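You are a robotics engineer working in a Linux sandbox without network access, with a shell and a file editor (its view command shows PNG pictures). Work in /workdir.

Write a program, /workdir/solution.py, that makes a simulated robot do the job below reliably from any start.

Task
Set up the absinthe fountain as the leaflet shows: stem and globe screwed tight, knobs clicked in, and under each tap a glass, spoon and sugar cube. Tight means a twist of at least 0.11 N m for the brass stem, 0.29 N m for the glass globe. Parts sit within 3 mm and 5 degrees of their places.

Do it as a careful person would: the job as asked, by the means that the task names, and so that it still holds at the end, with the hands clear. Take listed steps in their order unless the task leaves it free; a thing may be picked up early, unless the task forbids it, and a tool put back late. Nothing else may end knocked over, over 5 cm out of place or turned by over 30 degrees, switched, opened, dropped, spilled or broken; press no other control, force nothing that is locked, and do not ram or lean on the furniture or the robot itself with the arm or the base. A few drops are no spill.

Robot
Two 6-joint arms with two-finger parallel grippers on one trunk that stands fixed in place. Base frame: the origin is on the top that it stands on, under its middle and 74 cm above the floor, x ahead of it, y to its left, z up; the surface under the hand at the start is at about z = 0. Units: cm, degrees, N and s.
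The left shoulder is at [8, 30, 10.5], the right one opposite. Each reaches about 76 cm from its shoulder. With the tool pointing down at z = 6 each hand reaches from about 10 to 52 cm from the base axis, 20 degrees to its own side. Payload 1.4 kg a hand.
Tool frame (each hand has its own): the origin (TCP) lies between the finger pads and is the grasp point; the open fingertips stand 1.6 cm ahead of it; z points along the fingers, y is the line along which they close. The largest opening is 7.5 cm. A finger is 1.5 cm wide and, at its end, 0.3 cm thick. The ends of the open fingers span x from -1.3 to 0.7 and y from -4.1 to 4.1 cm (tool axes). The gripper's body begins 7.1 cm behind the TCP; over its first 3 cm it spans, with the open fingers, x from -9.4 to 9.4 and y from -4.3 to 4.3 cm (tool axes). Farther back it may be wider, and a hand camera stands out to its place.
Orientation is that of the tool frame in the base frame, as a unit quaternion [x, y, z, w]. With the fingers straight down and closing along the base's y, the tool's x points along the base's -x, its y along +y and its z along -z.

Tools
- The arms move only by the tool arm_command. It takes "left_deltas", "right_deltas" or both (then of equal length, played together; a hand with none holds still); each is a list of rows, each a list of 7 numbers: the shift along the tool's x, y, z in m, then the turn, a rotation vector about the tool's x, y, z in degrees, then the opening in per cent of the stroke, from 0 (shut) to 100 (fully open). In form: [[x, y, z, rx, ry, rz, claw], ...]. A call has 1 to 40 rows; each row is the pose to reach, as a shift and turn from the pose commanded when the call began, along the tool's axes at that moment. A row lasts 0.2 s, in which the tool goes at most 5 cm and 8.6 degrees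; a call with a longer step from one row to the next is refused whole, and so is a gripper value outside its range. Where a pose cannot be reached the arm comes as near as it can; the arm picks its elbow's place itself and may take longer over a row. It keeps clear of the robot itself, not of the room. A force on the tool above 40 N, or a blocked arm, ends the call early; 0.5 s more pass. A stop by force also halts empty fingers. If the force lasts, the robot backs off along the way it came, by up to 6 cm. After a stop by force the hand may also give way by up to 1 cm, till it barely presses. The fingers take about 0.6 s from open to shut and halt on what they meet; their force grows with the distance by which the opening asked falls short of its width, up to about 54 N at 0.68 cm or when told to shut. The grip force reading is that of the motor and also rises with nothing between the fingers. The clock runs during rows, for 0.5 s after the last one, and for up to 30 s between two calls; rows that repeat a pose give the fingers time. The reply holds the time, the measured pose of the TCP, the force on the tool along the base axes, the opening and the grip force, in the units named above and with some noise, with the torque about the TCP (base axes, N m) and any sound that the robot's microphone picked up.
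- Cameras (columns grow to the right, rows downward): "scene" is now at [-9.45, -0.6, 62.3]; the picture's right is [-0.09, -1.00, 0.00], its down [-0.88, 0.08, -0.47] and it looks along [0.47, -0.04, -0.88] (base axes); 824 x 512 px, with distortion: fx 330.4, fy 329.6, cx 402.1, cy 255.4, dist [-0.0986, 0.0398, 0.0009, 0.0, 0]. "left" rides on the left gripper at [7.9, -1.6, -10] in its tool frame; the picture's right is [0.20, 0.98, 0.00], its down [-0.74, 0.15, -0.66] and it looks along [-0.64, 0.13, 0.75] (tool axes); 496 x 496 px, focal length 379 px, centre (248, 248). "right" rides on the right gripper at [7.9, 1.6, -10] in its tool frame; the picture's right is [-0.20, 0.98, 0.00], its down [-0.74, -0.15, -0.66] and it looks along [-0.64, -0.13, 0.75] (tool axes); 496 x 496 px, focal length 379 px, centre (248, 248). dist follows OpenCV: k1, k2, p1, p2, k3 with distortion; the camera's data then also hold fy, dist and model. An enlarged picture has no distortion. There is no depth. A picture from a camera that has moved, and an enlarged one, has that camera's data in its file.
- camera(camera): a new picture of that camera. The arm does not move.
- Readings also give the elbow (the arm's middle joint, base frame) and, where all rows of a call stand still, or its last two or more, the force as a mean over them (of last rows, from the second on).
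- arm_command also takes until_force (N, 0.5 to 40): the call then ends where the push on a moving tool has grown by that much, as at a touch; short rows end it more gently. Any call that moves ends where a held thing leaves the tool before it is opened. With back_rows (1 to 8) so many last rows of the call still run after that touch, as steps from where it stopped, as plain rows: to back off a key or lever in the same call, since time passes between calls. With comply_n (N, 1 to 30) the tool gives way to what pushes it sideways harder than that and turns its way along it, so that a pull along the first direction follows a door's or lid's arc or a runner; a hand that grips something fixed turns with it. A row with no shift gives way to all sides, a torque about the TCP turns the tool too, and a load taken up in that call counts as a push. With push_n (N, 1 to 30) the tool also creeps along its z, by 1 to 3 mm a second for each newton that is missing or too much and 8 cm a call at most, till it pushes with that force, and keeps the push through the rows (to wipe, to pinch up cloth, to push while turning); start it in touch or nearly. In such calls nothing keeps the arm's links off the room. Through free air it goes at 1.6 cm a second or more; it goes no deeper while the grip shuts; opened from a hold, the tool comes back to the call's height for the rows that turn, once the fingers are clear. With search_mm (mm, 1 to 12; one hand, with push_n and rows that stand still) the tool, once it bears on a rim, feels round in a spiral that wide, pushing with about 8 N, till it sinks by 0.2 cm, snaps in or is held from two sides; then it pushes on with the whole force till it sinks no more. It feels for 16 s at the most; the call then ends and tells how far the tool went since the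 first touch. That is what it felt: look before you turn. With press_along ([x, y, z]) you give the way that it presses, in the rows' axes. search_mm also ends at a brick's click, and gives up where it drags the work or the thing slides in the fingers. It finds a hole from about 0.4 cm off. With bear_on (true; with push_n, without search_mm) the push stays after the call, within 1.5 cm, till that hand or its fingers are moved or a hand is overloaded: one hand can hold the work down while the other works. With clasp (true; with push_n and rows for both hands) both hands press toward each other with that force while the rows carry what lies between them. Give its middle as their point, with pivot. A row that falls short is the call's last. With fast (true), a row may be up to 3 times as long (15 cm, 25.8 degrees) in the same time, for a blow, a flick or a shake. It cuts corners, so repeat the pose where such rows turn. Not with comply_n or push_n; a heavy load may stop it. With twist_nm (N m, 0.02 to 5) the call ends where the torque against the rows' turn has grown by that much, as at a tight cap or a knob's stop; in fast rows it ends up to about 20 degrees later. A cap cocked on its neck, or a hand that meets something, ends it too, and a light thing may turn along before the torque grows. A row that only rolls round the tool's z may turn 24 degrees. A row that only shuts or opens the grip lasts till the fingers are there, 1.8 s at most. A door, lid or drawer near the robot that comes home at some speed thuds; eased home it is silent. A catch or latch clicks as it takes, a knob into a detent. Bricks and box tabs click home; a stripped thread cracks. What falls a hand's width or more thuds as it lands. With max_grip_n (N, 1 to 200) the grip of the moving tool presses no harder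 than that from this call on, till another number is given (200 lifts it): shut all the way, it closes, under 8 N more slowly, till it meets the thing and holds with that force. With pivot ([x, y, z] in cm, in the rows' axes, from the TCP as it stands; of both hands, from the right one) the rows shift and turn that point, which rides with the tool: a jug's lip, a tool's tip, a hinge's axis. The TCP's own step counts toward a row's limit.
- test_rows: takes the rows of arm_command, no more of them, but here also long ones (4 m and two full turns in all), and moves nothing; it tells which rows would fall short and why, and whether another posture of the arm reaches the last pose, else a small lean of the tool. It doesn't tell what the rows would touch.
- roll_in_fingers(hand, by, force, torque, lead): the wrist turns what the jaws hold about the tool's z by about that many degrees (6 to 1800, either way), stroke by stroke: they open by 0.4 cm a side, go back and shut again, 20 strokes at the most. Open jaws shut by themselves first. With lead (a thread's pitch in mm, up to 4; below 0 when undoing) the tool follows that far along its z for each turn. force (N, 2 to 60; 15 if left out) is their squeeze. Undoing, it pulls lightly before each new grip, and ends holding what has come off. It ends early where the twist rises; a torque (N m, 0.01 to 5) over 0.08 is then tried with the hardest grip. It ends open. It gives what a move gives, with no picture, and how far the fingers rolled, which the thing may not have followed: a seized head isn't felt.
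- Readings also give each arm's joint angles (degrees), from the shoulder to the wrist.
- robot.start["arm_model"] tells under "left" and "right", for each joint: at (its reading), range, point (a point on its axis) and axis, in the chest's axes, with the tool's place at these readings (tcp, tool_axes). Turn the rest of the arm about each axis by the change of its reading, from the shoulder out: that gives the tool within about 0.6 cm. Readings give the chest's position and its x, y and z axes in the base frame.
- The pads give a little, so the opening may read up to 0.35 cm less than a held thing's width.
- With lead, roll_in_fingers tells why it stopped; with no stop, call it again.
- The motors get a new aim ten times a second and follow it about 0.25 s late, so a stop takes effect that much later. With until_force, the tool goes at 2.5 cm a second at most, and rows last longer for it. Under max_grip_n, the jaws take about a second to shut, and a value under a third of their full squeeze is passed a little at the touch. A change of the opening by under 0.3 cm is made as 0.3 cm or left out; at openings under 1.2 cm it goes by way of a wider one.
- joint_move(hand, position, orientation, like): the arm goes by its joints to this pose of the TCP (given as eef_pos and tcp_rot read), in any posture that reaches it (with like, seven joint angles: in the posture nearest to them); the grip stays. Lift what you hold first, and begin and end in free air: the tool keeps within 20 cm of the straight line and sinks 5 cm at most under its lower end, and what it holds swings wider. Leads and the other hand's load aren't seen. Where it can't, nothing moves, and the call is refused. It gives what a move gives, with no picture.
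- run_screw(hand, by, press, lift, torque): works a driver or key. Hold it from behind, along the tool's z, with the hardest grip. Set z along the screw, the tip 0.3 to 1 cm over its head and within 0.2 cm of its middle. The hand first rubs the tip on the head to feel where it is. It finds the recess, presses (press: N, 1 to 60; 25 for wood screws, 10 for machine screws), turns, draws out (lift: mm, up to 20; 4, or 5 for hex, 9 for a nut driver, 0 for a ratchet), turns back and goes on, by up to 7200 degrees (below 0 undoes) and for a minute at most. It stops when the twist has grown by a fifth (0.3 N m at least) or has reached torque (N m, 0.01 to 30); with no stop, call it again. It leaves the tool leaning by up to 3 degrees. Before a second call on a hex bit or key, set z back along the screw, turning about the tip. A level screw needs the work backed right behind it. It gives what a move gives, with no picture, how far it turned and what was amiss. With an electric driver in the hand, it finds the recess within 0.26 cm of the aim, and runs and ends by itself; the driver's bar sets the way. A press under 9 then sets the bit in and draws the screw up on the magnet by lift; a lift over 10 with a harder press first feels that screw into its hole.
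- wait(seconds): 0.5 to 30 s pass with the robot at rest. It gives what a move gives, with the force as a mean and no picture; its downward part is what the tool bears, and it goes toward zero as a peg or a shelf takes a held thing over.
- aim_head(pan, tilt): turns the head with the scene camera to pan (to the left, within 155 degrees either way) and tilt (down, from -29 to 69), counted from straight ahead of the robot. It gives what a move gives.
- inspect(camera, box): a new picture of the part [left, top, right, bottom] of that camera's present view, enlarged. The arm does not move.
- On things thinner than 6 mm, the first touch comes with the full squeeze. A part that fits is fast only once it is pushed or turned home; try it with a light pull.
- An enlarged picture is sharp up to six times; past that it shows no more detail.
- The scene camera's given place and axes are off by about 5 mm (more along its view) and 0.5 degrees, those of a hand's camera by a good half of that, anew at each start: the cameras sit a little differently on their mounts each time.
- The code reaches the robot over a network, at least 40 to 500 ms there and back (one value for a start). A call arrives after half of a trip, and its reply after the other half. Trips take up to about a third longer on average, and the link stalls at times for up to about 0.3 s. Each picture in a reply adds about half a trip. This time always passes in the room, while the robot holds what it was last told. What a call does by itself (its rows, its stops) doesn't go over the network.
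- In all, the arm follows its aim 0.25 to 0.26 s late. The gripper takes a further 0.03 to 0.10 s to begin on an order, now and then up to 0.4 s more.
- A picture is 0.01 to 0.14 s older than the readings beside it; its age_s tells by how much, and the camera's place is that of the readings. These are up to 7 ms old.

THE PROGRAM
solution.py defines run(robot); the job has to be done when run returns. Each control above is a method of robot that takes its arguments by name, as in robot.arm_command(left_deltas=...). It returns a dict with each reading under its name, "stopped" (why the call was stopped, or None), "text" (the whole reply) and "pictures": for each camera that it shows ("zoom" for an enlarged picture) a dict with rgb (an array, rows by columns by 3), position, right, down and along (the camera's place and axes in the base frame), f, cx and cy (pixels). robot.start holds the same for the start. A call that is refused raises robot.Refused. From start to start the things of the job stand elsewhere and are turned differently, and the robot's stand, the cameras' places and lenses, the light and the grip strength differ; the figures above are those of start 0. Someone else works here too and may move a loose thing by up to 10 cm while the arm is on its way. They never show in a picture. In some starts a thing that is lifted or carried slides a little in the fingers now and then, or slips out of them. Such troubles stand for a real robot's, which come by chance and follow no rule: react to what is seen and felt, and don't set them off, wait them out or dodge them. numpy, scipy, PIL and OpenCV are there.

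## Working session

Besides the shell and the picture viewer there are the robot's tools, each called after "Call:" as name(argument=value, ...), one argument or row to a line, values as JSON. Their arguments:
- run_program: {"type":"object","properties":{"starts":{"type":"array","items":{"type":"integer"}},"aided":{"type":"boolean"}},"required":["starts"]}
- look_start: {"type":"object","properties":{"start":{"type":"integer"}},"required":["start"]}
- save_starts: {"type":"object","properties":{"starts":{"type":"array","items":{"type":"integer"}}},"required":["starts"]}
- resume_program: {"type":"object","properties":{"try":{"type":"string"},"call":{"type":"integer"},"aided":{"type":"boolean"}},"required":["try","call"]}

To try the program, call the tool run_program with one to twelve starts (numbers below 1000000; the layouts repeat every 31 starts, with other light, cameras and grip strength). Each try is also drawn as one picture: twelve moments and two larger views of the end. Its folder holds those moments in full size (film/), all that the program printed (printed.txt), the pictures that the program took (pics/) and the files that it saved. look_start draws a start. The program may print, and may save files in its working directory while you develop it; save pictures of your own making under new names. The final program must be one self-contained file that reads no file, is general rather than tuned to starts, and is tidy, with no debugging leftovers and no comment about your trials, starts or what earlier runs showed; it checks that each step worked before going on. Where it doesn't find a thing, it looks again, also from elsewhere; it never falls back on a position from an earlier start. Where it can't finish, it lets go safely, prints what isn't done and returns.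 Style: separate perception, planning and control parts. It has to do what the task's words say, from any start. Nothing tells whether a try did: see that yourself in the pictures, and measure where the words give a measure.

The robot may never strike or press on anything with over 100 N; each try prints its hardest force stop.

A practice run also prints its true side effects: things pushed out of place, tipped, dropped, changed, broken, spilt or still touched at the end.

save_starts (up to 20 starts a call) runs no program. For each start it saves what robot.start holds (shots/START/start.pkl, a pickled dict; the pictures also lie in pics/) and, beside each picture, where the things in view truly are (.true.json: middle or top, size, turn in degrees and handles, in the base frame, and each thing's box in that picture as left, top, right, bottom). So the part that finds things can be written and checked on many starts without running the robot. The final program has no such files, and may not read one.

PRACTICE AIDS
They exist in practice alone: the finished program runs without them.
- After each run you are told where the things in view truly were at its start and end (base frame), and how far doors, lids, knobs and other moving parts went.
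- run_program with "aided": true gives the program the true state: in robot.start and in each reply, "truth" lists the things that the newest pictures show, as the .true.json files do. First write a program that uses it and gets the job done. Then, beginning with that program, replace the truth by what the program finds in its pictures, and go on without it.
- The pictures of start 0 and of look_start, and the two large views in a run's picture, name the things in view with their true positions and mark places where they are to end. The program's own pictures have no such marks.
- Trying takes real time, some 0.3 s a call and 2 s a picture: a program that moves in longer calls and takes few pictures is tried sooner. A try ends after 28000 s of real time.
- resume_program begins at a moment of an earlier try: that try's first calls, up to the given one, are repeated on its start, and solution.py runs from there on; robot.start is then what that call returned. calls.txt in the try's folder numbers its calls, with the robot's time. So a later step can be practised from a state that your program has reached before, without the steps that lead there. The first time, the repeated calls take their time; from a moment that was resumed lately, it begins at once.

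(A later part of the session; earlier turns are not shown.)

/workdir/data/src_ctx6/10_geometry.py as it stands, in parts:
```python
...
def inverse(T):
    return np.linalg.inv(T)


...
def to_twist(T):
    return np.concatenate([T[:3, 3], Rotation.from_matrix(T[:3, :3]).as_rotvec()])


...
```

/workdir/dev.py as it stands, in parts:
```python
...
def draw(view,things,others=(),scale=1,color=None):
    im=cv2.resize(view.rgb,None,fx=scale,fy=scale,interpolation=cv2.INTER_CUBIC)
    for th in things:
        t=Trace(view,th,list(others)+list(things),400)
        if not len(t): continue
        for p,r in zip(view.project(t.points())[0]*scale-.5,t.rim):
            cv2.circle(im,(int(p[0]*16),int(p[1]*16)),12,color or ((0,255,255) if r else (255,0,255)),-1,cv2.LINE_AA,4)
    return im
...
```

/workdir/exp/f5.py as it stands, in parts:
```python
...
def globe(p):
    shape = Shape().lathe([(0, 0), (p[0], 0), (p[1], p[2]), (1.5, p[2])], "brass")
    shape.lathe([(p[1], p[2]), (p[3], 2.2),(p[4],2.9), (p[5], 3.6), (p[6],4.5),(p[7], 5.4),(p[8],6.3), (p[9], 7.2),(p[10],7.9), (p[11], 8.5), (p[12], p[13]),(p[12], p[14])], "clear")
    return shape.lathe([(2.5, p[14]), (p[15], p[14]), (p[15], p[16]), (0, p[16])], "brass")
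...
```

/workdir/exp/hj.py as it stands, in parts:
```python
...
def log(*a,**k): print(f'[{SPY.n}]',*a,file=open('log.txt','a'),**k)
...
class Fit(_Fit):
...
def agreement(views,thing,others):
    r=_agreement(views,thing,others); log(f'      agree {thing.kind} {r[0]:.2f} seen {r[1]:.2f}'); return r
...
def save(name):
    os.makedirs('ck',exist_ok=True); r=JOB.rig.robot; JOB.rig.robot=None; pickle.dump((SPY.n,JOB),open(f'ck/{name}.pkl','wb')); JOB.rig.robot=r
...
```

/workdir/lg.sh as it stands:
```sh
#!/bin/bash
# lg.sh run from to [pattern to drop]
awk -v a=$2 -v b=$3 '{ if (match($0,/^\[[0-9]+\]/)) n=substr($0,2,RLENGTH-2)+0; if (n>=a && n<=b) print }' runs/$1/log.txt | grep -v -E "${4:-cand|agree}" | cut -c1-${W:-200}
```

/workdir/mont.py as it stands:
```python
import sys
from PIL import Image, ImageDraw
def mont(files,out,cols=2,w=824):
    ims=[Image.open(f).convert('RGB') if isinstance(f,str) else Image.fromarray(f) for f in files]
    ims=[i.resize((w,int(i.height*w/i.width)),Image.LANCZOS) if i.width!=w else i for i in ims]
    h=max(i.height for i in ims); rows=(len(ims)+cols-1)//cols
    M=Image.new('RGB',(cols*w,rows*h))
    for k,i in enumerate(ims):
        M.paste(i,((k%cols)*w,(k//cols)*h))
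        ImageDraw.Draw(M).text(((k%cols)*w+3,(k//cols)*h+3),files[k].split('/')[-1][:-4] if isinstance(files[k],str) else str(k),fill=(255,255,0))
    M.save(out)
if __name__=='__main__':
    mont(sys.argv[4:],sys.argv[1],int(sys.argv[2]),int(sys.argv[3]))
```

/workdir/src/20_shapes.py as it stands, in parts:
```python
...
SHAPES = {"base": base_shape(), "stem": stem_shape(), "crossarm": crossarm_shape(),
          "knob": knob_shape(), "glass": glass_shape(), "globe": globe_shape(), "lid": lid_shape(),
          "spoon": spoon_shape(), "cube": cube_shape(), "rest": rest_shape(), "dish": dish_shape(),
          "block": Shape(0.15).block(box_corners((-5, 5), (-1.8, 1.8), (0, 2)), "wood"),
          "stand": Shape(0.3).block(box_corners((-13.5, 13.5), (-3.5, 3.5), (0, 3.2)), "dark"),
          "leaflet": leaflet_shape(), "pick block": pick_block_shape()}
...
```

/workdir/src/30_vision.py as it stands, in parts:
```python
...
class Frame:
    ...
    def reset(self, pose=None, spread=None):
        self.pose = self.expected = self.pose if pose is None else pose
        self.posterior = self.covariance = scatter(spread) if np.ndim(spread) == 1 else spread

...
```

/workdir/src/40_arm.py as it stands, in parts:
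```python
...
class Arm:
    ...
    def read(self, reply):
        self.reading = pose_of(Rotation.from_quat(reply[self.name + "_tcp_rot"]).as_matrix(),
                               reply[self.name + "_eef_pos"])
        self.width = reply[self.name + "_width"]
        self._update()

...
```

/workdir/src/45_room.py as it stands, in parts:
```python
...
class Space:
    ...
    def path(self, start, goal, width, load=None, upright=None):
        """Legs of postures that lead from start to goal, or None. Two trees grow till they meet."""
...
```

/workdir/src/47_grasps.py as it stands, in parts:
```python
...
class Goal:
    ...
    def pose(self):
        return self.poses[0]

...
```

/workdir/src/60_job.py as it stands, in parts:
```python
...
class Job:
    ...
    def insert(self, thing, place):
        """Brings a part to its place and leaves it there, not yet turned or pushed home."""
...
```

```bash
cd /workdir && cat src/47_grasps.py
```

```text
# ------------------------------------------------------------------------------------------------
# Planning: grasps and stops
# ------------------------------------------------------------------------------------------------

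LENS = (7.9, 0, -10)   # about where a hand's camera is, in the tool frame
LIFT = 2.0   # a thing is lifted and lowered by this much straight up


class Grip:
    """A family of grasps on one kind of thing: tool poses in the thing's frame.

    A spot is a point of the thing and how far ahead of the grasp point it lies. Tilts count from
    fingers that point down the thing's axis. Each row of `poses` is one grasp, repeated for all the
    thing's like turns. The open hand comes and goes by `back`. A grip that is not `firm` only
    serves to move a thing about on the table.
    """

    def __init__(self, kind, width, force, spots, tilts, best_tilt, ways=(np.eye(4),), spare=0.9, back=3.5,
                 firm=True):
        self.width, self.force, self.opening = width, force, min(OPENING, width + 2 * spare)
        self.back, self.firm = back, firm
        shut, opened = finger_balls(width), np.vstack([finger_balls(self.opening), hand_balls(1)])
        poses, costs = [], []
        for (rank, (spot, depth)), tilt, way in itertools.product(enumerate(spots), tilts, ways):
            pose = shift(*spot) @ way @ rot_y(180 - tilt) @ shift(0, 0, -depth)
            gaps = [(SHAPES[kind].distance(apply(pose, b[:, :3])) - b[:, 3]).min() for b in (shut, opened)]
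            if (gaps[0] > -0.1 or not firm) and gaps[1] > 0.2:
                hidden = hidden_by([Thing("fingers", Frame(pose), fingers_shape(width))], SHAPES[kind].skin,
                                   apply(pose, LENS)).mean()
                poses.append(TURNS[kind] @ pose)
                costs.append(min(abs(tilt - best_tilt) / 30, 1.5) + 0.5 * rank + 3 * hidden + 4 * (not firm))
        self.poses, self.costs = np.array(poses), np.array(costs)


def on_axis(*spots):
    return [((0, 0, height), depth) for height, depth in spots]


SIDEWAYS = (54, 62, 70, 78, 86, 98, 112, 126, -72, -84, -96, -110, -124)
GRIPS = {
    "stem": [Grip("stem", 2.44, 50, on_axis((6.8, 0.55), (8.8, 0.55)), SIDEWAYS, 64, back=4.5)],
    "glass": [Grip("glass", 5.8, 18, on_axis((9.0, 0)), (-15, 0, 12, 24, 36, 48, 60, 74, 88, -88), 20, back=4.5)],
    "spoon": [Grip("spoon", 1.0, 25, [((0, -6.9, 0.1), 0.8)], (-36, -24, -12, 0, 12, 24, 33, 42), 10,
                   rot_z([90, 270]), 0.8, 2.5)],
    "cube": [Grip("cube", 1.6, 10, on_axis((1.05, 1.1), (1.15, 1.25)), (-15, 0, 12, 24, 34, 44), 5, spare=0.55,
                  back=2.5)],
    "crossarm": [Grip("crossarm", 3.3, 40, on_axis((1.9, 0.3), (2.5, 1.1)), (10, 24, 34, 43, 50), 35,
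                      rot_z(range(0, 180, 15)))],
    "knob": [Grip("knob", 1.76, 50, on_axis((2.7, 1.05), (2.7, 1.28)), SIDEWAYS, 62, spare=0.7, back=3),
             Grip("knob", 1.9, 20, on_axis((2.7, 1.28)), (75, 100, 128), 90, rot_x([-30, 30, 150, 210]), 1.0, 3, False),
             Grip("knob", 3.6, 20, on_axis((1.8, 1.28)), (75, 100, 128), 90, rot_x([-90, 90]), 0.7, 3, False)],
    "globe": [Grip("globe", 5.4, 40, on_axis((10.5, 0.5)), (15, 40, 50, 60, 70, 80, 90, -90), 62, back=4.5)],
    "lid": [Grip("lid", 1.56, 35, on_axis((3.15, 0.95), (3.3, 1.2)), (0, 20, 40, 48, 52, 56), 50, back=2.5)],
}
TWISTS = {
    "stem": Grip("stem", 2.44, 50, on_axis((6.8, 0.3), (8.8, 0.3)), (36, 44, 52, 60, 70, 80), 55, back=4),
    "globe": Grip("globe", 5.4, 40, on_axis((10.5, 0.3)), (40, 48, 56, 64, 72, 80), 60, back=4),
}
HOVER = 0.5
PUSH = Grip("knob", 0, 30, on_axis((KNOB_HEIGHT + HOVER, 1.6)), range(-28, 44, 4), 0, spare=0, back=2.5)


def pose_costs(space, grip, tools, lift, caution=0):
    """What it costs to take or leave a thing with the tool at these poses; infinite where it can't.

    A caution of 1 widens the margins, and one of -1 narrows them.
    """
    shape, tools, least_room = tools.shape[:-2], tools.reshape(-1, 4, 4), 2.5 + 2 * caution
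    stages = [(0, 0, grip.opening, 0.08), (0, lift, grip.width, 0.5), (grip.back, 0, grip.opening, 0.5),
              (grip.back / 2, 0, grip.opening, 0.2), (0, lift / 2, grip.width, 0.2)]
    balls = np.vstack([finger_balls(grip.opening)[:8], hand_balls(space.arm.side)[[0, 3, -1]]])
    alive = np.flatnonzero((tools[:, 2, :3] @ balls[:, :3].T + tools[:, 2, 3:] > balls[:, 3] - 0.1).all(1))
    costs = np.zeros(len(tools))
    for check in (False, True):
        for back, up, width, needed in stages if check else stages[:3]:
            q = space.arm.solve(shift(0, 0, up) @ tools[alive] @ shift(0, 0, -back))
            room = np.minimum(joint_room(q), 81 - np.abs(q[:, 4]))
            alive, q, room = alive[room > least_room], q[room > least_room], room[room > least_room]
            if check and len(alive):
                gaps = space.clearance(q, width)
                spare = np.maximum(gaps - needed - caution * (0.1 + 0.4 * needed), 0)
                costs[alive] += 2 / room + (q[:, 4] / 170) ** 2 + 0.25 * np.maximum(2 - gaps, 0) + 0.2 / (spare + 0.25)
                alive = alive[spare > 0]
    result = np.full(len(tools), np.inf)
    result[alive] = costs[alive]
    return result.reshape(shape)


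class Goal:
    """Where a thing is to go: equally good poses, on the base if one is given, each with a cost.

    The thing comes straight down from `lift` above.
    """

    def __init__(self, poses, base=None, lift=LIFT, costs=0):
        self.local, self.base, self.lift = np.reshape(poses, (-1, 4, 4)), base, lift
        self.costs = np.broadcast_to(costs, len(self.local))

    @property
    def poses(self):
        return self.local if self.base is None else self.base.pose @ self.local

    @property
    def pose(self):
        return self.poses[0]

    def only(self, index):
        return Goal(self.local[index], self.base, self.lift)


Hold = collections.namedtuple("Hold", "arm grip grasp")
Route = collections.namedtuple("Route", "cost hold first_stop")


def cheapest_chain(first, last, holding, links, detour):
    """The cheapest run of holds that changes at up to three stops: its cost, first hold and stops."""
    reached, trail, best = first, [], (np.inf, None, [])
    for _ in range(3):
        arrivals = reached + links
        departures = (arrivals.min(1) + detour)[:, None] + links + holding
        trail.append((arrivals.argmin(1), departures.argmin(0)))
        reached = departures.min(0)
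        if (reached + last).min() < best[0]:
            hold, halts = (reached + last).argmin(), []
            for came_with, halted_at in reversed(trail):
                halts.insert(0, halted_at[hold])
                hold = came_with[halts[0]]
            best = (reached + last).min(), hold, halts
    return best


class Planner:
    """Finds how a thing gets to its goal: with which arm and grasp, and by which stops on the table."""

    def __init__(self, arms, things, eye):
        self.arms, self.things, self.eye = arms, things, eye
        self.table, self.fences, self.caution = np.zeros((0, 2)), [UNSEEN], 0

    def mark_out(self):
        """Takes the table to lie between the things, and keeps the arms from going far beyond them."""
        spots = np.vstack([thing.corners()[:, :2] for thing in self.things if thing.kind in PARTS | FLOORS])
        sides = ConvexHull(spots).equations
        grid = np.array(list(itertools.product(np.arange(14, 52, 4.0), np.arange(*REACH[:, 1], 4.0))))
        self.table = grid[(grid @ sides[:, :2].T + sides[:, 2]).max(1) < 1]
        right, left = min(spots[:, 1].min() - 30, -62), max(spots[:, 1].max() + 30, 62)
        self.fences = [fence((REACH[1, 0], 200), (-200, 200)), fence((-200, -28), (-200, 200)),
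                       fence((-200, 200), (-200, right)), fence((-200, 200), (left, 200))]

    def imagine(self, gone=(), added=(), caution=None):
        """A planner for the table as it will be without some things and with others."""
        planner = copy.copy(self)
        planner.things = [thing for thing in self.things if thing not in gone] + list(added)
        planner.caution = self.caution if caution is None else caution
        return planner

    def space(self, arm, without=None, other_parked=True):
        """The arm's free space. What rides on a thing is left out with it."""
        other = self.arms[arm is self.arms[0]]
        things = [thing for thing in self.things if not (without and thing.frame.rides_on(without.frame))]
        return Space(arm, things + self.fences + (other.parked_body() if other_parked else other.body()))

    def viewpoints(self, arm, point, thing=None):
        """Postures in which a hand's camera looks down at a point, on a thing or not, the handiest first."""
        random, count = np.random.default_rng(0), 4000
        tools = (rot_z(random.uniform(-180, 180, count)) @ rot_y(random.uniform(100, 185, count))
                 @ rot_z(random.normal(0, 12, count)))
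        sight = tools[:, :3, :3] @ arm.mount[:3, :3] @ unit([0, -0.33, 1])
        reach = random.uniform(24, 55, count)
        eyes = point - reach[:, None] * sight
        tools[:, :3, 3] = eyes - tools[:, :3, :3] @ arm.mount[:3, 3]
        q = arm.solve(tools)
        good = (self.space(arm).clearance(q, OPENING) > 3.4) & (joint_room(q) > 6) & (sight[:, 2] < -0.3)
        if thing:
            good[good] = ~hidden_by([other for other in self.things if other is not thing], eyes[good], point)
        return q[good][np.argsort(reach[good] + 20 * sight[good, 2])[:60]]

    def goal_costs(self, space, grip, goal, grasps, in_hand=False):
        """The cost of each grasp (rows) at each of a goal's poses (columns)."""
        tools = goal.poses @ grasps[:, None]
        costs = pose_costs(space, grip, tools, goal.lift, -1 if in_hand else self.caution) + goal.costs
        good = np.isfinite(costs)
        if good.any() and goal.base:
            costs[good] += 1.5 * space.shades(space.arm.solve(tools[good]), goal.pose[:3, 3], self.eye)
        return costs if grip.firm or not goal.base else costs + np.inf

    def stops(self, thing, goal):
        """Poses in which a thing could be set down on the way, the handiest first, and their costs.

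        A held thing can also go back to where it was taken from.
        """
        others = [other for other in self.things if other is not thing]
        if thing.kind == "spoon":
            poses = [glass.pose @ rot_z(yaw) @ shift(0, 0, GLASS_HEIGHT) for glass in others
                     if glass.kind == "glass" and lean(glass.pose) < 5 for yaw in range(0, 360, 20)]
            others, margin = [other for other in others if other.kind != "glass"], 0.8
        else:
            attitudes = RESTS[thing.kind][:1]
            attitudes += [rest for rest in RESTS[thing.kind][1:] if abs(lean(rest) - lean(thing.pose)) < 20]
            turned = [rot_z(yaw) @ attitude for attitude in attitudes
                      for yaw in range(0, 360 // len(TURNS[thing.kind]) if lean(attitude) < 1 else 360, 30)]
            poses = shift(*self.table.T, 0)[:, None] @ np.array(turned)
            others, margin = others + [POLE] + [arm.pedestal for arm in self.arms], 2.5
        poses = np.reshape(poses, (-1, 4, 4))
        outline = thing.shape.skin[::len(thing.shape.skin) // 30 + 1]
        poses = poses[distances(others, apply(poses, outline), np.zeros(len(outline)), -FAR) > margin]
        costs = 5 + 0.02 * (norm(poses[:, :3, 3] - thing.position) + norm(poses[:, :3, 3] - goal.pose[:3, 3]))
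        order = np.argsort(costs + np.random.default_rng(0).exponential(1.5, len(costs)))
        sources = np.reshape([arm.source for arm in self.arms if arm.held is thing], (-1, 4, 4))
        return np.vstack([sources, poses[order]]), np.append([6] * len(sources), costs[order])

    def route(self, thing, goal, by_stops=True):
        """The best way to the goal from the table or from the hand that holds the thing, or None."""
        spaces = {arm: self.space(arm, thing) for arm in self.arms}
        held = next((Hold(arm, arm.grip, inverse(thing.frame.pose)) for arm in self.arms if arm.held is thing), None)
        families = [(arm, grip, grip.poses[:, 0], False) for arm in self.arms for grip in GRIPS[thing.kind]]
        holding = np.concatenate([grip.costs for _, grip, *_ in families])
        holds, first = [], []
        for arm, grip, *_ in families:
            costs = pose_costs(spaces[arm], grip, thing.pose @ grip.poses, LIFT, self.caution) + (np.inf if held else 0)
            holds += [Hold(arm, grip, row[turn]) for row, turn in zip(grip.poses, costs.argmin(1))]
            first += list(costs.min(1) + grip.costs)
        if held:
            families.append((held.arm, held.grip, held.grasp[None], True))
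            holds, first, holding = holds + [held], first + [0], np.append(holding, np.inf)

        def leaving(where):
            return np.concatenate([self.goal_costs(spaces[arm], grip, where, grasps, in_hand)
                                   for arm, grip, grasps, in_hand in families])

        first, last = np.array(first), leaving(goal).min(1)
        if np.isfinite(first + last).any():
            return Route((first + last).min(), holds[(first + last).argmin()], goal)
        if not by_stops or np.isinf(first).all() or np.isinf(last).all():
            return None
        (stops, detours), turns = self.stops(thing, goal), TURNS[thing.kind]
        links, cost = np.zeros((0, len(holds))), np.inf
        while len(links) < min(len(stops), 600):
            costs = leaving(Goal(stops[len(links):len(links) + 40, None] @ turns))
            links = np.vstack([links, costs.reshape(len(holds), -1, len(turns)).min(2).T])
            cost, hold, halts = cheapest_chain(first, last, holding, links, detours[:len(links)])
            if np.isfinite(cost) and len(links) >= 120 * len(halts) - 40:
                break
        return Route(cost, holds[hold], Goal(stops[halts[0]] @ turns)) if np.isfinite(cost) else None

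    def hold(self, thing, grip):
        """The handiest hold on a thing that is to stay about where it is, and its cost."""
        best = np.inf, None
        for arm in self.arms:
            costs = pose_costs(self.space(arm, thing), grip, thing.pose @ grip.poses, 0.7) + grip.costs[:, None]
            if costs.min() < best[0]:
                best = costs.min(), Hold(arm, grip, grip.poses.reshape(-1, 4, 4)[costs.argmin()])
        return best

    def staging(self, thing, goal, present):
        """Poses on the table, free now as well, from which a thing will get to its goal in one go."""
        both = self.imagine(added=[other for other in present.things if other not in self.things])
        others = self.imagine([thing])
        handy = (pose for pose in both.stops(thing, goal)[0][:300]
                 if others.route(Thing(thing.kind, Frame(pose)), goal, False))
        return np.array(list(itertools.islice(handy, 20)))

    def stroke(self, thing):
        """The best hold to turn an upright part clockwise, or None, and by how many degrees at a time."""
        grip, best = TWISTS[thing.kind], (np.inf, None, 0)
        for arm in self.arms:
            costs = pose_costs(self.space(arm, thing), grip, thing.pose @ grip.poses, 0.4)
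            worst = np.maximum.accumulate([np.roll(costs, steps, 1) for steps in range(11)])[3:]
            total = worst + grip.costs[:, None] + 30 / np.arange(3, 11)[:, None, None]
            steps, row, turn = np.unravel_index(total.argmin(), total.shape)
            if total.min() < best[0]:
                best = total.min(), Hold(arm, grip, grip.poses[row, turn]), 10 * (steps + 3)
        return best[1:]

    def push(self, knob):
        """The hold in which pushing a knob strains the wrist least, or None. Fingertips on top serve best."""
        best = np.inf, None
        for arm, grip in itertools.product(self.arms, (PUSH, GRIPS["knob"][0])):
            grasps = grip.poses.reshape(-1, 4, 4)
            costs = pose_costs(self.space(arm, None if grip is PUSH else knob), grip, knob.pose @ grasps, 0.5)
            q = arm.solve(knob.pose @ grasps)
            costs += np.abs(arm.pressing(q, knob.position, 10) - q).max(1) + 5 * (grip is not PUSH)
            if costs.min() < best[0]:
                best = costs.min(), Hold(arm, grip, grasps[costs.argmin()])
        return best[1]
```

```bash
cd /workdir && W=150 ./lg.sh 046_start5 586 722 'agree|NOTE|revise (stem|glass|spoon|knob|cross)|cand' | grep -v -E "^\[[0-9]+\]$" | tail -90
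```

```text
[634]    width 5.1
[638]    width 5.1
[642]    width 5.17
[646]    width 5.07
[650]    width 5.14
[654]    width 5.14
[658]    width 5.01
[662]    width 5.16
[666]    width 5.14
[670]    width 5.04
[674]    width 5.16
[678]    width 5.12
[682]    width 5.05
[686]    width 5.16
[687] stopped: stopped in row 12 (right hand): the torque grew by the amount asked; the commanded pose is now the measured one
[690]    width 5.16
[690] tighten globe[31.7 24.4 25.4] right tilt 80 at [-0.3 -0.1 10.6]  0.50
[691]       ease F [-0.6, -0.3, 3.7] M [0.12, -0.08, 0.18] tcp [31.98 24.24 30.08] yaw -164.8
[692]       ease F [-2.3, -3.3, 3.2] M [0.03, -0.14, 0.15] tcp [32.06 24.25 30.06] yaw -165.2
[693]       ease F [1.4, 1.7, 6.4] M [0.01, -0.02, 0.2] tcp [32.08 24.22 30.07] yaw -165.6
[694]       ease F [-1.8, -2.4, 2.8] M [0.05, -0.23, 0.12] tcp [32.11 24.2  30.06] yaw -166.1
[695]       ease F [-1.4, -1.5, 2.8] M [0.1, -0.2, 0.22] tcp [32.11 24.2  30.04] yaw -166.5
[696]       ease F [0.1, 2.1, 5.5] M [-0.04, -0.1, 0.23] tcp [32.13 24.17 30.05] yaw -167.5
[697]       ease F [-0.1, 0.9, 4.5] M [0.03, -0.19, 0.19] tcp [32.14 24.17 30.01] yaw -168.1
[698]       ease F [0.5, 0.6, 6.2] M [-0.02, -0.12, 0.24] tcp [32.15 24.15 29.99] yaw -169.1
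[699]       ease F [-2.2, -1.5, 3.0] M [0.0, -0.12, 0.2] tcp [32.16 24.13 29.95] yaw -170.6
[700]       ease F [2.0, 3.3, 7.0] M [0.11, -0.07, 0.35] tcp [32.14 24.12 29.99] yaw -172.2
[701]       ease F [-1.4, 0.5, 6.5] M [-0.06, -0.07, 0.3] tcp [32.18 24.1  29.93] yaw -174.0
[702]       ease F [-0.6, 2.0, 7.1] M [-0.03, -0.15, 0.21] tcp [32.18 24.2  29.95] yaw -176.4
[703]       ease F [-3.1, 0.4, 4.5] M [0.06, -0.14, 0.24] tcp [32.19 24.23 29.91] yaw -179.2
[704]       ease F [-2.2, 1.3, 5.2] M [0.11, -0.17, 0.23] tcp [32.22 24.23 29.88] yaw 178.4
[705]       ease F [-7.4, -2.8, -0.1] M [0.12, -0.15, 0.31] tcp [32.22 24.2  29.84] yaw 175.5
[706]       ease F [-3.0, 1.2, 5.6] M [-0.02, -0.06, 0.43] tcp [32.21 24.17 29.85] yaw 172.7
[707]       ease F [-2.1, 2.4, 5.3] M [0.03, -0.13, 0.41] tcp [32.21 24.13 29.85] yaw 169.6
[708]       ease F [-2.8, 2.1, 6.9] M [-0.17, -0.06, 0.24] tcp [32.22 24.02 29.81] yaw 166.6
[709]       ease F [-2.9, 2.3, 5.4] M [0.07, -0.08, 0.48] tcp [32.19 24.   29.81] yaw 163.5
[710]       ease F [-3.5, 2.1, 5.0] M [0.05, -0.18, 0.63] tcp [32.19 23.95 29.8 ] yaw 160.1
[711]       ease F [-3.8, 1.1, 4.6] M [-0.01, -0.18, 0.71] tcp [32.18 23.96 29.77] yaw 156.6
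[712]       ease F [0.2, -1.0, -0.6] M [0.17, 0.05, 0.31] tcp [31.71 24.24 30.16] yaw 157.1
[712] let_go right
[716]    fit 1.8s base 0.79/0.00 mv 0.03,0.2; stem 0.65/0.00 mv 0.05,0.2; glass 0.60/0.00 mv 0.05,0.2; glass 0.59/0.00 mv 0.08,0.2; spoon 0.73/0.00 mv
[716]     revise cube 0.55 seen 1.00 MOVED 0.01,0.0 est-true [-0.02  0.04 -0.03]
[716]     revise cube 0.53 seen 1.00 MOVED 0.00,0.0 est-true [ 0.01  0.09 -0.02]
[716]     revise globe 0.67 seen 1.21 MOVED 0.06,0.1 est-true [-0.08  0.04  0.14]
[716] examine cube
[716] close_views cube[32.4 34.2 13.2] 
[716] park left
[718]    fit 0.2s base 0.84 mv 0.01,0.0; stem 0.78 mv 0.04,0.0; tool [-0.03 -0.15 -0.18  0.21 -0.01  0.03]
[721]    fit 0.2s base 0.88 mv 0.00,0.1; stem 0.82 mv 0.01,0.1; tool [ 0.01  0.12 -0.11  0.2   0.14  0.02]
[722]    fit 0.2s cube 0.78/0.82 mv 0.19,2.7;
[722]     revise cube 0.81 seen 2.00 MOVED 0.00,0.0 est-true [ 0.07  0.27 -0.05]
[722]   -> False [0.24 1.03] [-0.09  0.35  0.03]1.0t0
        REVIEW
        stem [0.04 0.   0.02]0.3 TRUE [-0.    0.    0.05]t0
        glass [ 0.14 -0.02 -0.  ]0.1 TRUE [ 0.18 -0.14 -0.05]t0
        glass [-0.05 -0.07 -0.01]0.3 TRUE [-0.06 -0.05 -0.05]t0
        spoon [ 0.02 -0.06  0.02]0.3 TRUE [-0.01 -0.19  0.03]0.0t0
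        spoon [0.05 0.07 0.01]0.3 TRUE [-0.07  0.11  0.03]0.0t0
        cube [0.   0.17 0.01]0.6 TRUE [-0.04  0.04  0.03]0.0t0
        cube! [0.18 0.16 0.  ]1.0 TRUE [-0.09  0.35  0.03]1.0t0
        crossarm [0.02 0.03 0.13]0.6 TRUE [-0.    0.   -0.05]1.0t0
        knob [0.02 0.04 0.04]0.0 TRUE [-0.02 -0.16 -0.05]t0
        knob [0.03 0.04 0.06]0.0 TRUE [ 0.02  0.06 -0.05]t0
        globe [0.01 0.01 0.09]0.1 TRUE [-0.    0.   -0.05]t0
[722] == PLACE cube cpu 114
[722]   ^ at fill>adjust>hold_on
[722] SETBACK the cube cannot be reached
[722] == PLACE cube cpu 114
[722]   ^ at fill>adjust>hold_on
[722] SETBACK the cube cannot be reached
[722] == PLACE cube cpu 114
[722]   ^ at fill>adjust>hold_on
[722] SETBACK the cube cannot be reached
[722] == PLACE cube cpu 114
[722]   ^ at fill>adjust>hold_on
[722] SETBACK the cube cannot be reached
[722] == PLACE cube cpu 114
[722]   ^ at fill>adjust>hold_on
[722] SETBACK the cube cannot be reached
[722] == PLACE cube cpu 114
[722]   ^ at fill>adjust>hold_on
[722] SETBACK the cube cannot be reached
[722] == PLACE cube cpu 114
[722]   ^ at fill>adjust>hold_on
[722] SETBACK the cube cannot be reached
[722] == PLACE cube cpu 114
[722]   ^ at fill>adjust>hold_on
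[722] SETBACK the cube cannot be reached
[722] == PLACE lid cpu 114
[722] park right
```

```bash
cd /workdir && cat > exp/rev.py <<'E'
import sys,re
for run in sys.argv[2:]:
    txt=open(f'runs/{run}/log.txt').read(); print(run)
    rows={}
    for blk in txt.split('REVIEW')[1:]:
        seen={}
        for l in blk.split('\n')[1:]:
            m=re.match(r'\s+(\w+)!? \[(.*?)\]([\d.]+)(?: TRUE \[(.*?)\])?',l)
            if not m: break
            k=m[1]; seen[k]=seen.get(k,0)+1
            if k in sys.argv[1].split(','):
                e=[round(100*float(x)) for x in m[2].split()]; t=[round(100*float(x)) for x in (m[4] or '9 9').split()]
                rows.setdefault((k,seen[k]),[]).append(f'{e[0]},{e[1]}({t[0]},{t[1]})')
    for k,v in rows.items(): print('  ',k[0],' '.join(v))
E
./py exp/rev.py cube,spoon 046_start{0,1,2,4,5}
```

```text
046_start0
   spoon 7,5(-2,-7) 9,8(-2,-7) 8,9(-2,-7) 8,9(-2,-7) 6,8(-2,-7) 9,10(-2,-7) 3,9(-2,-7) 1,6(4,1) 2,7(4,1) 4,8(4,1)
   spoon -1,-1(-9,-12) 1,-1(-9,-12) -2,-2(-9,-12) -2,-2(-9,-12) -1,-3(-9,-12) -1,-2(-9,-12) -5,-1(-9,-12) -5,-1(-9,-12) -4,-1(-9,-12)
   cube 3,-4(-7,-15) 3,-4(-7,-15) 0,-4(-7,-15) 3,-3(-7,-15) -3,-5(-7,-15) -5,-3(-2,-6) -4,-6(-2,-6) -3,-5(-2,-6)
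   cube 2,-1(-9,-10) 19,-7(-9,-10) 3,1(-9,-10) 2,-3(-9,-10) 0,-3(-4,-2) 0,-4(-4,-2) 0,-3(-4,-2)
046_start1
   spoon -1,-2(-1,5) -1,-4(4,-1) -2,-1(4,-1) -1,2(4,-1) 0,-1(4,-1) -3,0(4,-1) 2,-1(4,-1) 2,-3(4,-1) -2,-2(4,-1) -2,-3(4,-1) -2,-3(4,-1)
   spoon 0,-5(-1,5) -3,-1(-11,4) -2,1(-11,4) -2,-5(-11,4) -4,-5(-11,4) -1,0(-11,4) -1,0(-11,4) -5,-3(-11,4) -4,-2(-11,4) -3,-5(-11,4)
   cube -2,8(-9,18) -3,8(-2,1) -1,3(-2,1) -5,9(-2,1) 1,6(-2,1) 1,6(-2,1) -3,8(-2,1) -3,8(-2,1) -3,7(-2,1)
   cube 0,-20(-9,18) 0,5(-9,18) -4,6(-9,18) -1,7(-9,18) -1,7(-9,18) -4,10(-9,18) -3,9(-9,18) -3,8(-9,18)
046_start2
   spoon -10,1(-9,-5) -9,1(-9,-5) -9,2(-9,-5) -10,4(-9,-5) -12,3(-9,-5) -11,3(-9,-5) -7,4(-9,-5) -8,4(-9,-5) -9,3(-9,-5) -10,4(-9,-5)
   spoon 9,-14(4,-11) 9,-15(4,-11) 10,-15(4,-11) 7,-13(4,-11) 8,-16(4,-11) 11,-11(4,-11) 13,-13(4,-11) 11,-15(4,-11) 11,-14(4,-11)
   cube -6,4(-19,10) 6,0(-1,-1) 3,0(-1,-1) 4,1(-1,-1) 10,3(-1,-1) 7,4(-1,-1) 5,4(-1,-1) 6,5(-1,-1)
   cube -11,11(-19,10) -13,10(-19,10) -13,9(-19,10) -6,12(-19,10) -9,12(-19,10) -10,11(-19,10) -11,12(-19,10)
046_start4
   spoon 4,3(1,-14) 4,1(1,-14) 4,1(1,-14) 3,-2(1,-14) 3,0(1,-14) 1,-3(1,-14) 4,-2(1,-14) 6,0(1,-14) 5,-1(4,-5) 4,-2(4,-5) 4,-2(4,-5)
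   spoon 4,7(-5,13) 2,5(-5,13) 5,5(-5,13) 4,7(-5,13) 3,6(-5,13) 5,4(-5,13) 4,5(-5,13) 3,5(-2,23) 4,1(-2,23) 4,5(-2,23)
   cube 5,1(0,7) 3,2(0,-7) 0,4(0,-7) -2,-1(0,-7) 3,-1(0,-7) 5,3(0,-7) 3,-3(0,-7) 2,-2(0,-7) 2,-1(0,-7)
   cube 9,-2(0,7) 9,-2(0,7) 6,-3(0,7) 7,-2(0,7) 10,1(0,7) 7,-3(0,7) 8,-1(0,7) 9,-2(0,7)
046_start5
   spoon 2,-12(-5,-12) 3,-14(-5,-12) 3,-13(-5,-12) 2,-12(-5,-12) 1,-14(-5,-12) -1,-13(-5,-12) 6,-14(-5,-12) -1,-7(-5,-12) 2,-6(-1,-19) 1,-5(-1,-19) 1,-5(-1,-19)
   spoon 3,0(-10,-15) 2,-1(-10,-15) 7,1(-10,-15) 2,-1(-10,-15) 3,-3(-10,-15) 2,3(-10,-15) 4,0(-10,-15) 5,7(-7,11) 6,8(-7,11) 5,9(-7,11)
   cube 3,4(-7,-2) 0,9(-3,11) -1,4(-3,11) -3,5(-3,11) 5,6(-3,11) 5,6(-3,11) 0,17(-4,4) -1,18(-4,4) -1,19(-4,4)
   cube 3,14(-7,-2) -1,11(-7,-2) -2,10(-7,-2) 0,13(-7,-2) 1,10(-7,-2) 18,16(-9,35) 19,15(-9,35) 18,15(-9,35)
```

```bash
cd /workdir && W=170 ./lg.sh 046_start6 376 452 'agree|NOTE|revise (stem|glass|spoon|knob|cross)|^ +(stem|glass|spoon)' | uniq | head -70; cat src/52_scout.py
```

```text
[376]    fit 0.6s base 0.74/0.82 mv 0.01,0.0; stem 0.75/0.71 mv 0.01,0.0; spoon 0.69/0.69 mv 0.02,0.1; cube 0.34/0.53 mv 0.06,3.3; tool [-0.18  0.09 -0.02  0.04 -0.09 -0.
[376]   ^ at fill>adjust>take>reach
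[376] SETBACK the cube is not where it was
[376] == PLACE cube cpu 65
[376] look again ['cube']
[378]    cand cube 0.45 [32.4  4.6  2.9]
[378]    cand cube 0.33 [24.9  5.4  2.9]
[378]    cand cube 0.00 [32.7  8.3  2.9]
[378]    cand cube 0.25 [32.7 20.9  2.9]
[378] rise left 
[379] park left
[380] rise right 
[380] park right
[382]    cand cube 0.52 [32.5  4.3  2.9]
[382]    cand cube 0.33 [24.9  5.3  2.9]
[383]    cand cube 0.32 [32.7 21.1  2.9]
[383]    cand cube 0.00 [34.8 17.8  0.8]
[385]    cand cube 0.54 [32.5  4.2  2.9]
[386]    cand cube 0.31 [56.7 89.3  0.8]
[387]    cand cube 0.00 [35.4 33.1  0.8]
[387]    cand cube 0.33 [54.8 84.6  0.8]
[391]    cand cube 0.44 [33.8 26.4  2.9]
[391]    cand cube 0.25 [31.7  5.9  2.9]
[392]    cand cube 0.39 [25.3 28.7  2.9]
[393]    cand cube 0.00 [38.7 12.8  0.8]
[397]    cand cube 0.64 [32.8  4.3  2.9]
[397]    cand cube 0.63 [34.5  3.9  0.8]
[397]    cand cube 0.00 [35.9 27.2  0.8]
[398]    cand cube 0.00 [36.6 32.7  0.8]
[398]    cand cube 0.64 [32.8  4.3  2.9]
[398]    cand cube 0.63 [34.5  3.9  0.8]
[398]    cand cube 0.00 [35.9 27.2  0.8]
[398]    cand cube 0.00 [36.6 32.7  0.8]
[398] still missing []
[398] park left
[398] take cube[32.8  4.3  2.9] right tilt 44 at [-0.  -0.9  2. ]
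[398] reach cube[32.8  4.3  2.9] right tilt 44 at [-0.  -0.9  2. ] 
[403]    fit 0.2s cube 0.52/0.47 mv 0.44,4.0; tool [ 0.03 -0.13  0.13  0.14  0.01 -0.14]
[403]   ^ at fill>stage>bring>take>reach
[403] SETBACK the cube is not where it was
[403] == PLACE cube cpu 74
[403] look again ['cube']
[405]    cand cube 0.53 [32.5  4.3  2.9]
[405]    cand cube 0.29 [25.   5.4  2.9]
[406]    cand cube 0.53 [47.1  8.3  0.8]
[406]    cand cube 0.00 [38.1 10.2  0.8]
[406] rise left 
[406] park left
[406] rise right 
[407] park right
[410]    cand cube 0.53 [32.5  4.2  2.9]
[410]    cand cube 0.00 [45.9  8.4  0.8]
[410]    cand cube 0.23 [24.6  5.5  2.9]
[410]    cand cube 0.16 [26.4 18.3  2.9]
[412]    cand cube 0.53 [32.5  4.3  2.9]
[413]    cand cube 0.30 [56.3 88.9  0.8]
[413]    cand cube 0.00 [35.5 33.3  0.8]
[413]    cand cube 0.32 [54.8 84.6  0.8]
[417]    cand cube 0.44 [33.9 26.6  2.9]
[418]    cand cube 0.49 [32.4  5.1  2.9]
[419]    cand cube 0.39 [25.3 28.7  2.9]
[419]    cand cube 0.00 [47.1 10.9  0.8]
[423]    cand cube 0.62 [32.8  4.3  2.9]
[423]    cand cube 0.63 [34.5  3.9  0.8]
[423]    cand cube 0.00 [35.9 27.3  0.8]
[423]    cand cube 0.36 [48.3  7.2  0.8]
[423]    cand cube 0.62 [32.8  4.3  2.9]
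[423]    cand cube 0.63 [34.5  3.9  0.8]
[423]    cand cube 0.00 [35.9 27.3  0.8]
[423]    cand cube 0.36 [48.3  7.2  0.8]


# ------------------------------------------------------------------------------------------------
# Control: looking for things
# ------------------------------------------------------------------------------------------------

# Things that are only kept clear of, and how many of each there may be.
FURNITURE = {"leaflet": 2, "stand": 1, "pick block": 1, "dish": 1, "block": 1}

# What is looked for, in this order, and the least likeness that counts.
LEAST = {"leaflet": 0.48, "stand": 0.42, "pick block": 0.42, "dish": 0.48, "block": 0.42, "globe": 0.33,
         "glass": 0.42, "stem": 0.58, "crossarm": 0.48, "lid": 0.46, "spoon": 0.6, "cube": 0.62, "knob": 0.48}


def around(point, distance):
    return np.clip([point[:2] - distance, point[:2] + distance], *REACH)


class Sight:
    """A camera's whole view with its tints, and a way to enlarge parts of it."""

    def __init__(self, view, enlarge):
        self.view, self.enlarge, self.table = view, enlarge, table_colour(view)
        self.maps, self.enlarged = tint_maps(view, self.table), []

    def closer(self, thing):
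        """An enlarged view of a thing, with its tints."""
        corners = thing.corners()
        for view, maps in self.enlarged:
            pixels = view.project(corners)[0]
            if view.inside(pixels, 12).all() and np.ptp(pixels, axis=0).max() > 30:
                return view, maps
        view = self.enlarge(corners) or self.view
        self.enlarged = self.enlarged[-3:] + [(view, tint_maps(view, self.table))]
        return self.enlarged[-1]

    def examine(self, thing, known):
        """Fits a thing that may be here, and tells its likeness. Promising parts are enlarged."""
        least, score = LEAST[thing.kind], 0
        for close in (False, True):
            view, maps = self.closer(thing) if close else (self.view, self.maps)
            stand(thing, thing.pose, 1.5 * grain(thing.kind), 8)
            Fit([(view, thing)], known, 0.25)
            score = likeness(view, maps, thing, known)
            if thing.kind not in PARTS or contrasts(view, maps, thing.kind, thing.pose, np.zeros((1, 3))) < least - 0.1:
                break
        return 0 if intrudes(thing, known, 0.8) else score

    def find(self, kind, known, attitudes, area):
        """The likeliest thing of a kind that is not known yet, and its likeness."""
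        best = 0, None
        for thing in sightings(self.view, self.maps, kind, attitudes, area, known + [POLE], 4):
            best = max(best, (self.examine(thing, known), thing), key=lambda item: item[0])
            if best[0] > LEAST[kind] + 0.2:
                break
        return best


class Scout:
    """Keeps the list of the things on the table."""

    def __init__(self, rig):
        self.rig, self.things, self.scores = rig, [], {}
        self.base = Thing("base", Frame())

    def all(self, kind):
        return [thing for thing in self.things if thing.kind == kind]

    def missing(self):
        return [kind for kind in LEAST if len(self.all(kind)) < PARTS.get(kind, 0)]

    def head_sight(self, pan):
        rig = self.rig
        rig.aim_head(pan)
        frame = Frame(rig.head_frame().pose)
        return Sight(rig.head_view(frame), functools.partial(rig.head_view, frame))

    def hand_sight(self, arm):
        arm.lens.reset()
        return Sight(self.rig.hand_view(arm), functools.partial(self.rig.hand_view, arm))

    def gather(self, sight, kinds, area=REACH, any_way=False):
        """Adds what a sight shows of these kinds. A better match replaces a doubtful one."""
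        for kind in kinds:
            count = (PARTS | FURNITURE)[kind]
            for _ in range(count):
                full = len(self.all(kind)) == count
                doubtful = [thing for thing in self.all(kind) if self.scores[thing] < LEAST[kind] + 0.15]
                rival = min(doubtful, key=self.scores.get, default=None) if full else None
                if full and rival is None:
                    break
                known = [thing for thing in self.things if thing is not rival]
                score, thing = sight.find(kind, known, RESTS[kind][:None if any_way else 1],
                                          np.maximum(area, [45, -np.inf]) if kind == "leaflet" else area)
                if score < self.scores.get(rival, LEAST[kind]):
                    break
                self.things[:] = known + [thing]
                self.scores[thing] = score
        self.add_rest(sight)

    def add_rest(self, sight):
        """The spoons hide most of their rest, so it is fitted from where they lie."""
        spoons = self.all("spoon")
        if len(spoons) == 2 and not self.all("rest"):
            pose = pose_of(spoons[0].pose[:3, :3], (spoons[0].position + spoons[1].position) / 2)
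            rest = Thing("rest", Frame())
            stand(rest, pose @ shift(0, -1, -REST_HEIGHT) @ rot_z(90), 0.4, 3)
            Fit([(sight.closer(rest)[0], rest)], self.things)
            self.things.append(rest)

    def find_base(self):
        """Finds the base, turns the head to it, and calibrates the head's camera by it."""
        rig, base = self.rig, self.base
        for pan in (0, -50, 50) if rig.home_pan is None else (rig.home_pan, -50, 50):
            sight = self.head_sight(pan)
            for guess in sightings(sight.view, sight.maps, "base", RESTS["base"], REACH, [POLE], 3):
                turns = guess.pose @ TURNS["base"]
                stand(base, min(turns, key=lambda pose: gap(pose, base.pose)[1]), 2, 5)
                if rig.home_pan is None:
                    rig.aim_head(pan_to(base.position))
                frame = rig.head_frame()
                view = rig.head_view(frame, base.corners(), 4)
                if view and Fit([(view, base)], self.things).support(base) > 0.6:
                    if rig.home_pan is None:
                        rig.head_error, rig.home_pan = inverse(rig.head_pose) @ frame.pose, rig.pan
                        self.things.append(base)
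                    return self.fix_base()
        raise Setback("the base was not found")

    def fix_base(self):
        stand(self.base, shift(*self.base.position[:2], 0) @ rot_z(heading(self.base.pose[:3, 0])), 0.01, 0.03)

    def survey(self, kinds, any_way=False):
        """Looks toward the base and to both sides of it."""
        for side in (0, -45, 45):
            self.gather(self.head_sight(pan_to(self.base.position + [0, side, 0])), kinds, any_way=any_way)

    def blind_spots(self, near):
        """Spots of the table to show to a hand's camera: those near a point or hidden from the head first."""
        grid = np.stack(np.meshgrid((16, 32, 48), np.arange(-75, 76, 18) + self.base.position[1], 0), -1).reshape(-1, 3)
        grid = grid[np.abs(grid[:, 1]) < REACH[1, 1] - 10]
        blockers = self.things + [thing for arm in self.rig.arms for thing in arm.parked_body()]
        hidden = np.mean([hidden_by(blockers, grid + [x, y, 1], self.rig.head_pose[:3, 3])
                          for x, y in itertools.product((-6, 0, 6), repeat=2)], 0)
        return grid[np.argsort(norm(grid - near) - 60 * hidden)]
```

```bash
cd /workdir && df -h . | tail -1; du -sh runs; cat > exp/smp.py <<'E'
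from dev import *
def load(f):
    class U(pickle.Unpickler):
        def persistent_load(s,k): return SHAPES[k]
    d=U(open(f,'rb')).load()
    for v in d[0]:
        if v.rgb.ndim<3: v.rgb=cv2.imdecode(v.rgb,1)
    return d
E
./py - <<'E'
import sys; sys.path.insert(0,'exp')
from smp import *
ims=[]
for f in sorted(glob.glob('runs/046_start2/smp/0[56][0389]*globe.pkl'))[:4]:
    views,thing,others,spread,tr,held=load(f)
    p0=thing.frame.pose
    print(f,[np.round(agreement([v],thing,others),2) for v in views],thing.middle-tr)
    for order in (1,-1):
      for factor in (1,3):
        thing.frame.reset(p0,spread*factor**2); F=Fit([(v,thing) for v in views[::order]],others)
        print('  ',order,factor,[np.round(agreement([v],thing,others),2) for v in views],thing.middle-tr,to_twist(thing.frame.pose@inverse(p0))*[1,1,1,57,57,57])
        if '0588' in f and factor==1: ims.append(np.hstack([draw(views[0],[thing],others)[:496],draw(views[1],[thing],others)]))
Image.fromarray(np.vstack(ims)).save('pics/m.png')
E
```

```text
/dev/vda        252G  6.0G   76G   8% /
4.2G	runs
runs/046_start2/smp/0584_05_globe.pkl [array([0.76, 0.48]), array([0.68, 0.57])] [-0.02  0.23  0.02]
   1 1 [array([0.76, 0.47]), array([0.67, 0.57])] [-0.04  0.22  0.02] [ 0.01 -0.   -0.02  0.01 -0.01 -0.  ]
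   1 3 [array([0.76, 0.48]), array([0.68, 0.57])] [-0.03  0.22  0.02] [ 0.01 -0.   -0.02  0.05 -0.03  0.02]
   -1 1 [array([0.76, 0.47]), array([0.68, 0.57])] [-0.04  0.21  0.02] [ 0.01 -0.01 -0.02 -0.01 -0.03  0.03]
   -1 3 [array([0.68, 0.45]), array([0.66, 0.57])] [-0.03  0.24  0.01] [-0.03  0.03  0.07  0.75  0.89  0.23]
runs/046_start2/smp/0588_05_globe.pkl [array([0.22, 0.51]), array([0.56, 0.55])] [ 0.55 -0.4   0.35]
   1 1 [array([0.45, 0.51]), array([0.6 , 0.56])] [ 0.07 -0.06  0.12] [ 0.26  0.01 -0.07  0.98  4.61  0.68]
   1 3 [array([0.58, 0.51]), array([0.53, 0.56])] [ 0.02 -0.04  0.14] [ 0.34  0.06 -0.27  4.19  2.73  1.96]
   -1 1 [array([0.15, 0.5 ]), array([0.57, 0.58])] [ 0.94 -0.49  0.44] [-0.21  0.16  0.24 -0.1  -0.75 -0.27]
   -1 3 [array([0.14, 0.51]), array([0.56, 0.58])] [ 1.18 -0.63  0.55] [-0.37  0.08  0.33 -3.26 -2.2  -1.14]
runs/046_start2/smp/0594_05_globe.pkl [array([0.21, 0.52]), array([0.56, 0.55])] [ 0.58 -0.29  0.27]
   1 1 [array([0.56, 0.51]), array([0.52, 0.56])] [0.   0.1  0.03] [ 0.3   0.02 -0.06 -0.22  5.55 -0.16]
   1 3 [array([0.55, 0.53]), array([0.49, 0.56])] [-0.11  0.23 -0.01] [ 0.37 -0.02 -0.09  1.1   6.74  1.74]
   -1 1 [array([0.24, 0.52]), array([0.61, 0.54])] [ 0.94 -0.39  0.36] [-0.21  0.03  0.2  -0.47 -0.81  0.74]
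   -1 3 [array([0.19, 0.5 ]), array([0.55, 0.59])] [ 1.21 -0.47  0.45] [-0.34  0.17  0.28 -2.38 -2.37 -1.35]
runs/046_start2/smp/0605_05_globe.pkl [array([0.22, 0.53]), array([0.57, 0.55])] [ 0.56 -0.37  0.26]
   1 1 [array([0.46, 0.53]), array([0.59, 0.56])] [-0.    0.01  0.07] [ 0.31 -0.   -0.19 -0.07  4.02  0.19]
   1 3 [array([0.43, 0.54]), array([0.48, 0.58])] [-0.22  0.21  0.03] [ 0.65  0.13 -0.7   1.52  0.46  0.16]
   -1 1 [array([0.21, 0.5 ]), array([0.6 , 0.58])] [ 0.6  -0.28  0.26] [-0.    0.13  0.02 -0.01  0.38 -0.49]
   -1 3 [array([0.18, 0.51]), array([0.59, 0.58])] [ 0.76 -0.35  0.3 ] [-0.09  0.17  0.09  0.29 -0.41 -0.41]
```

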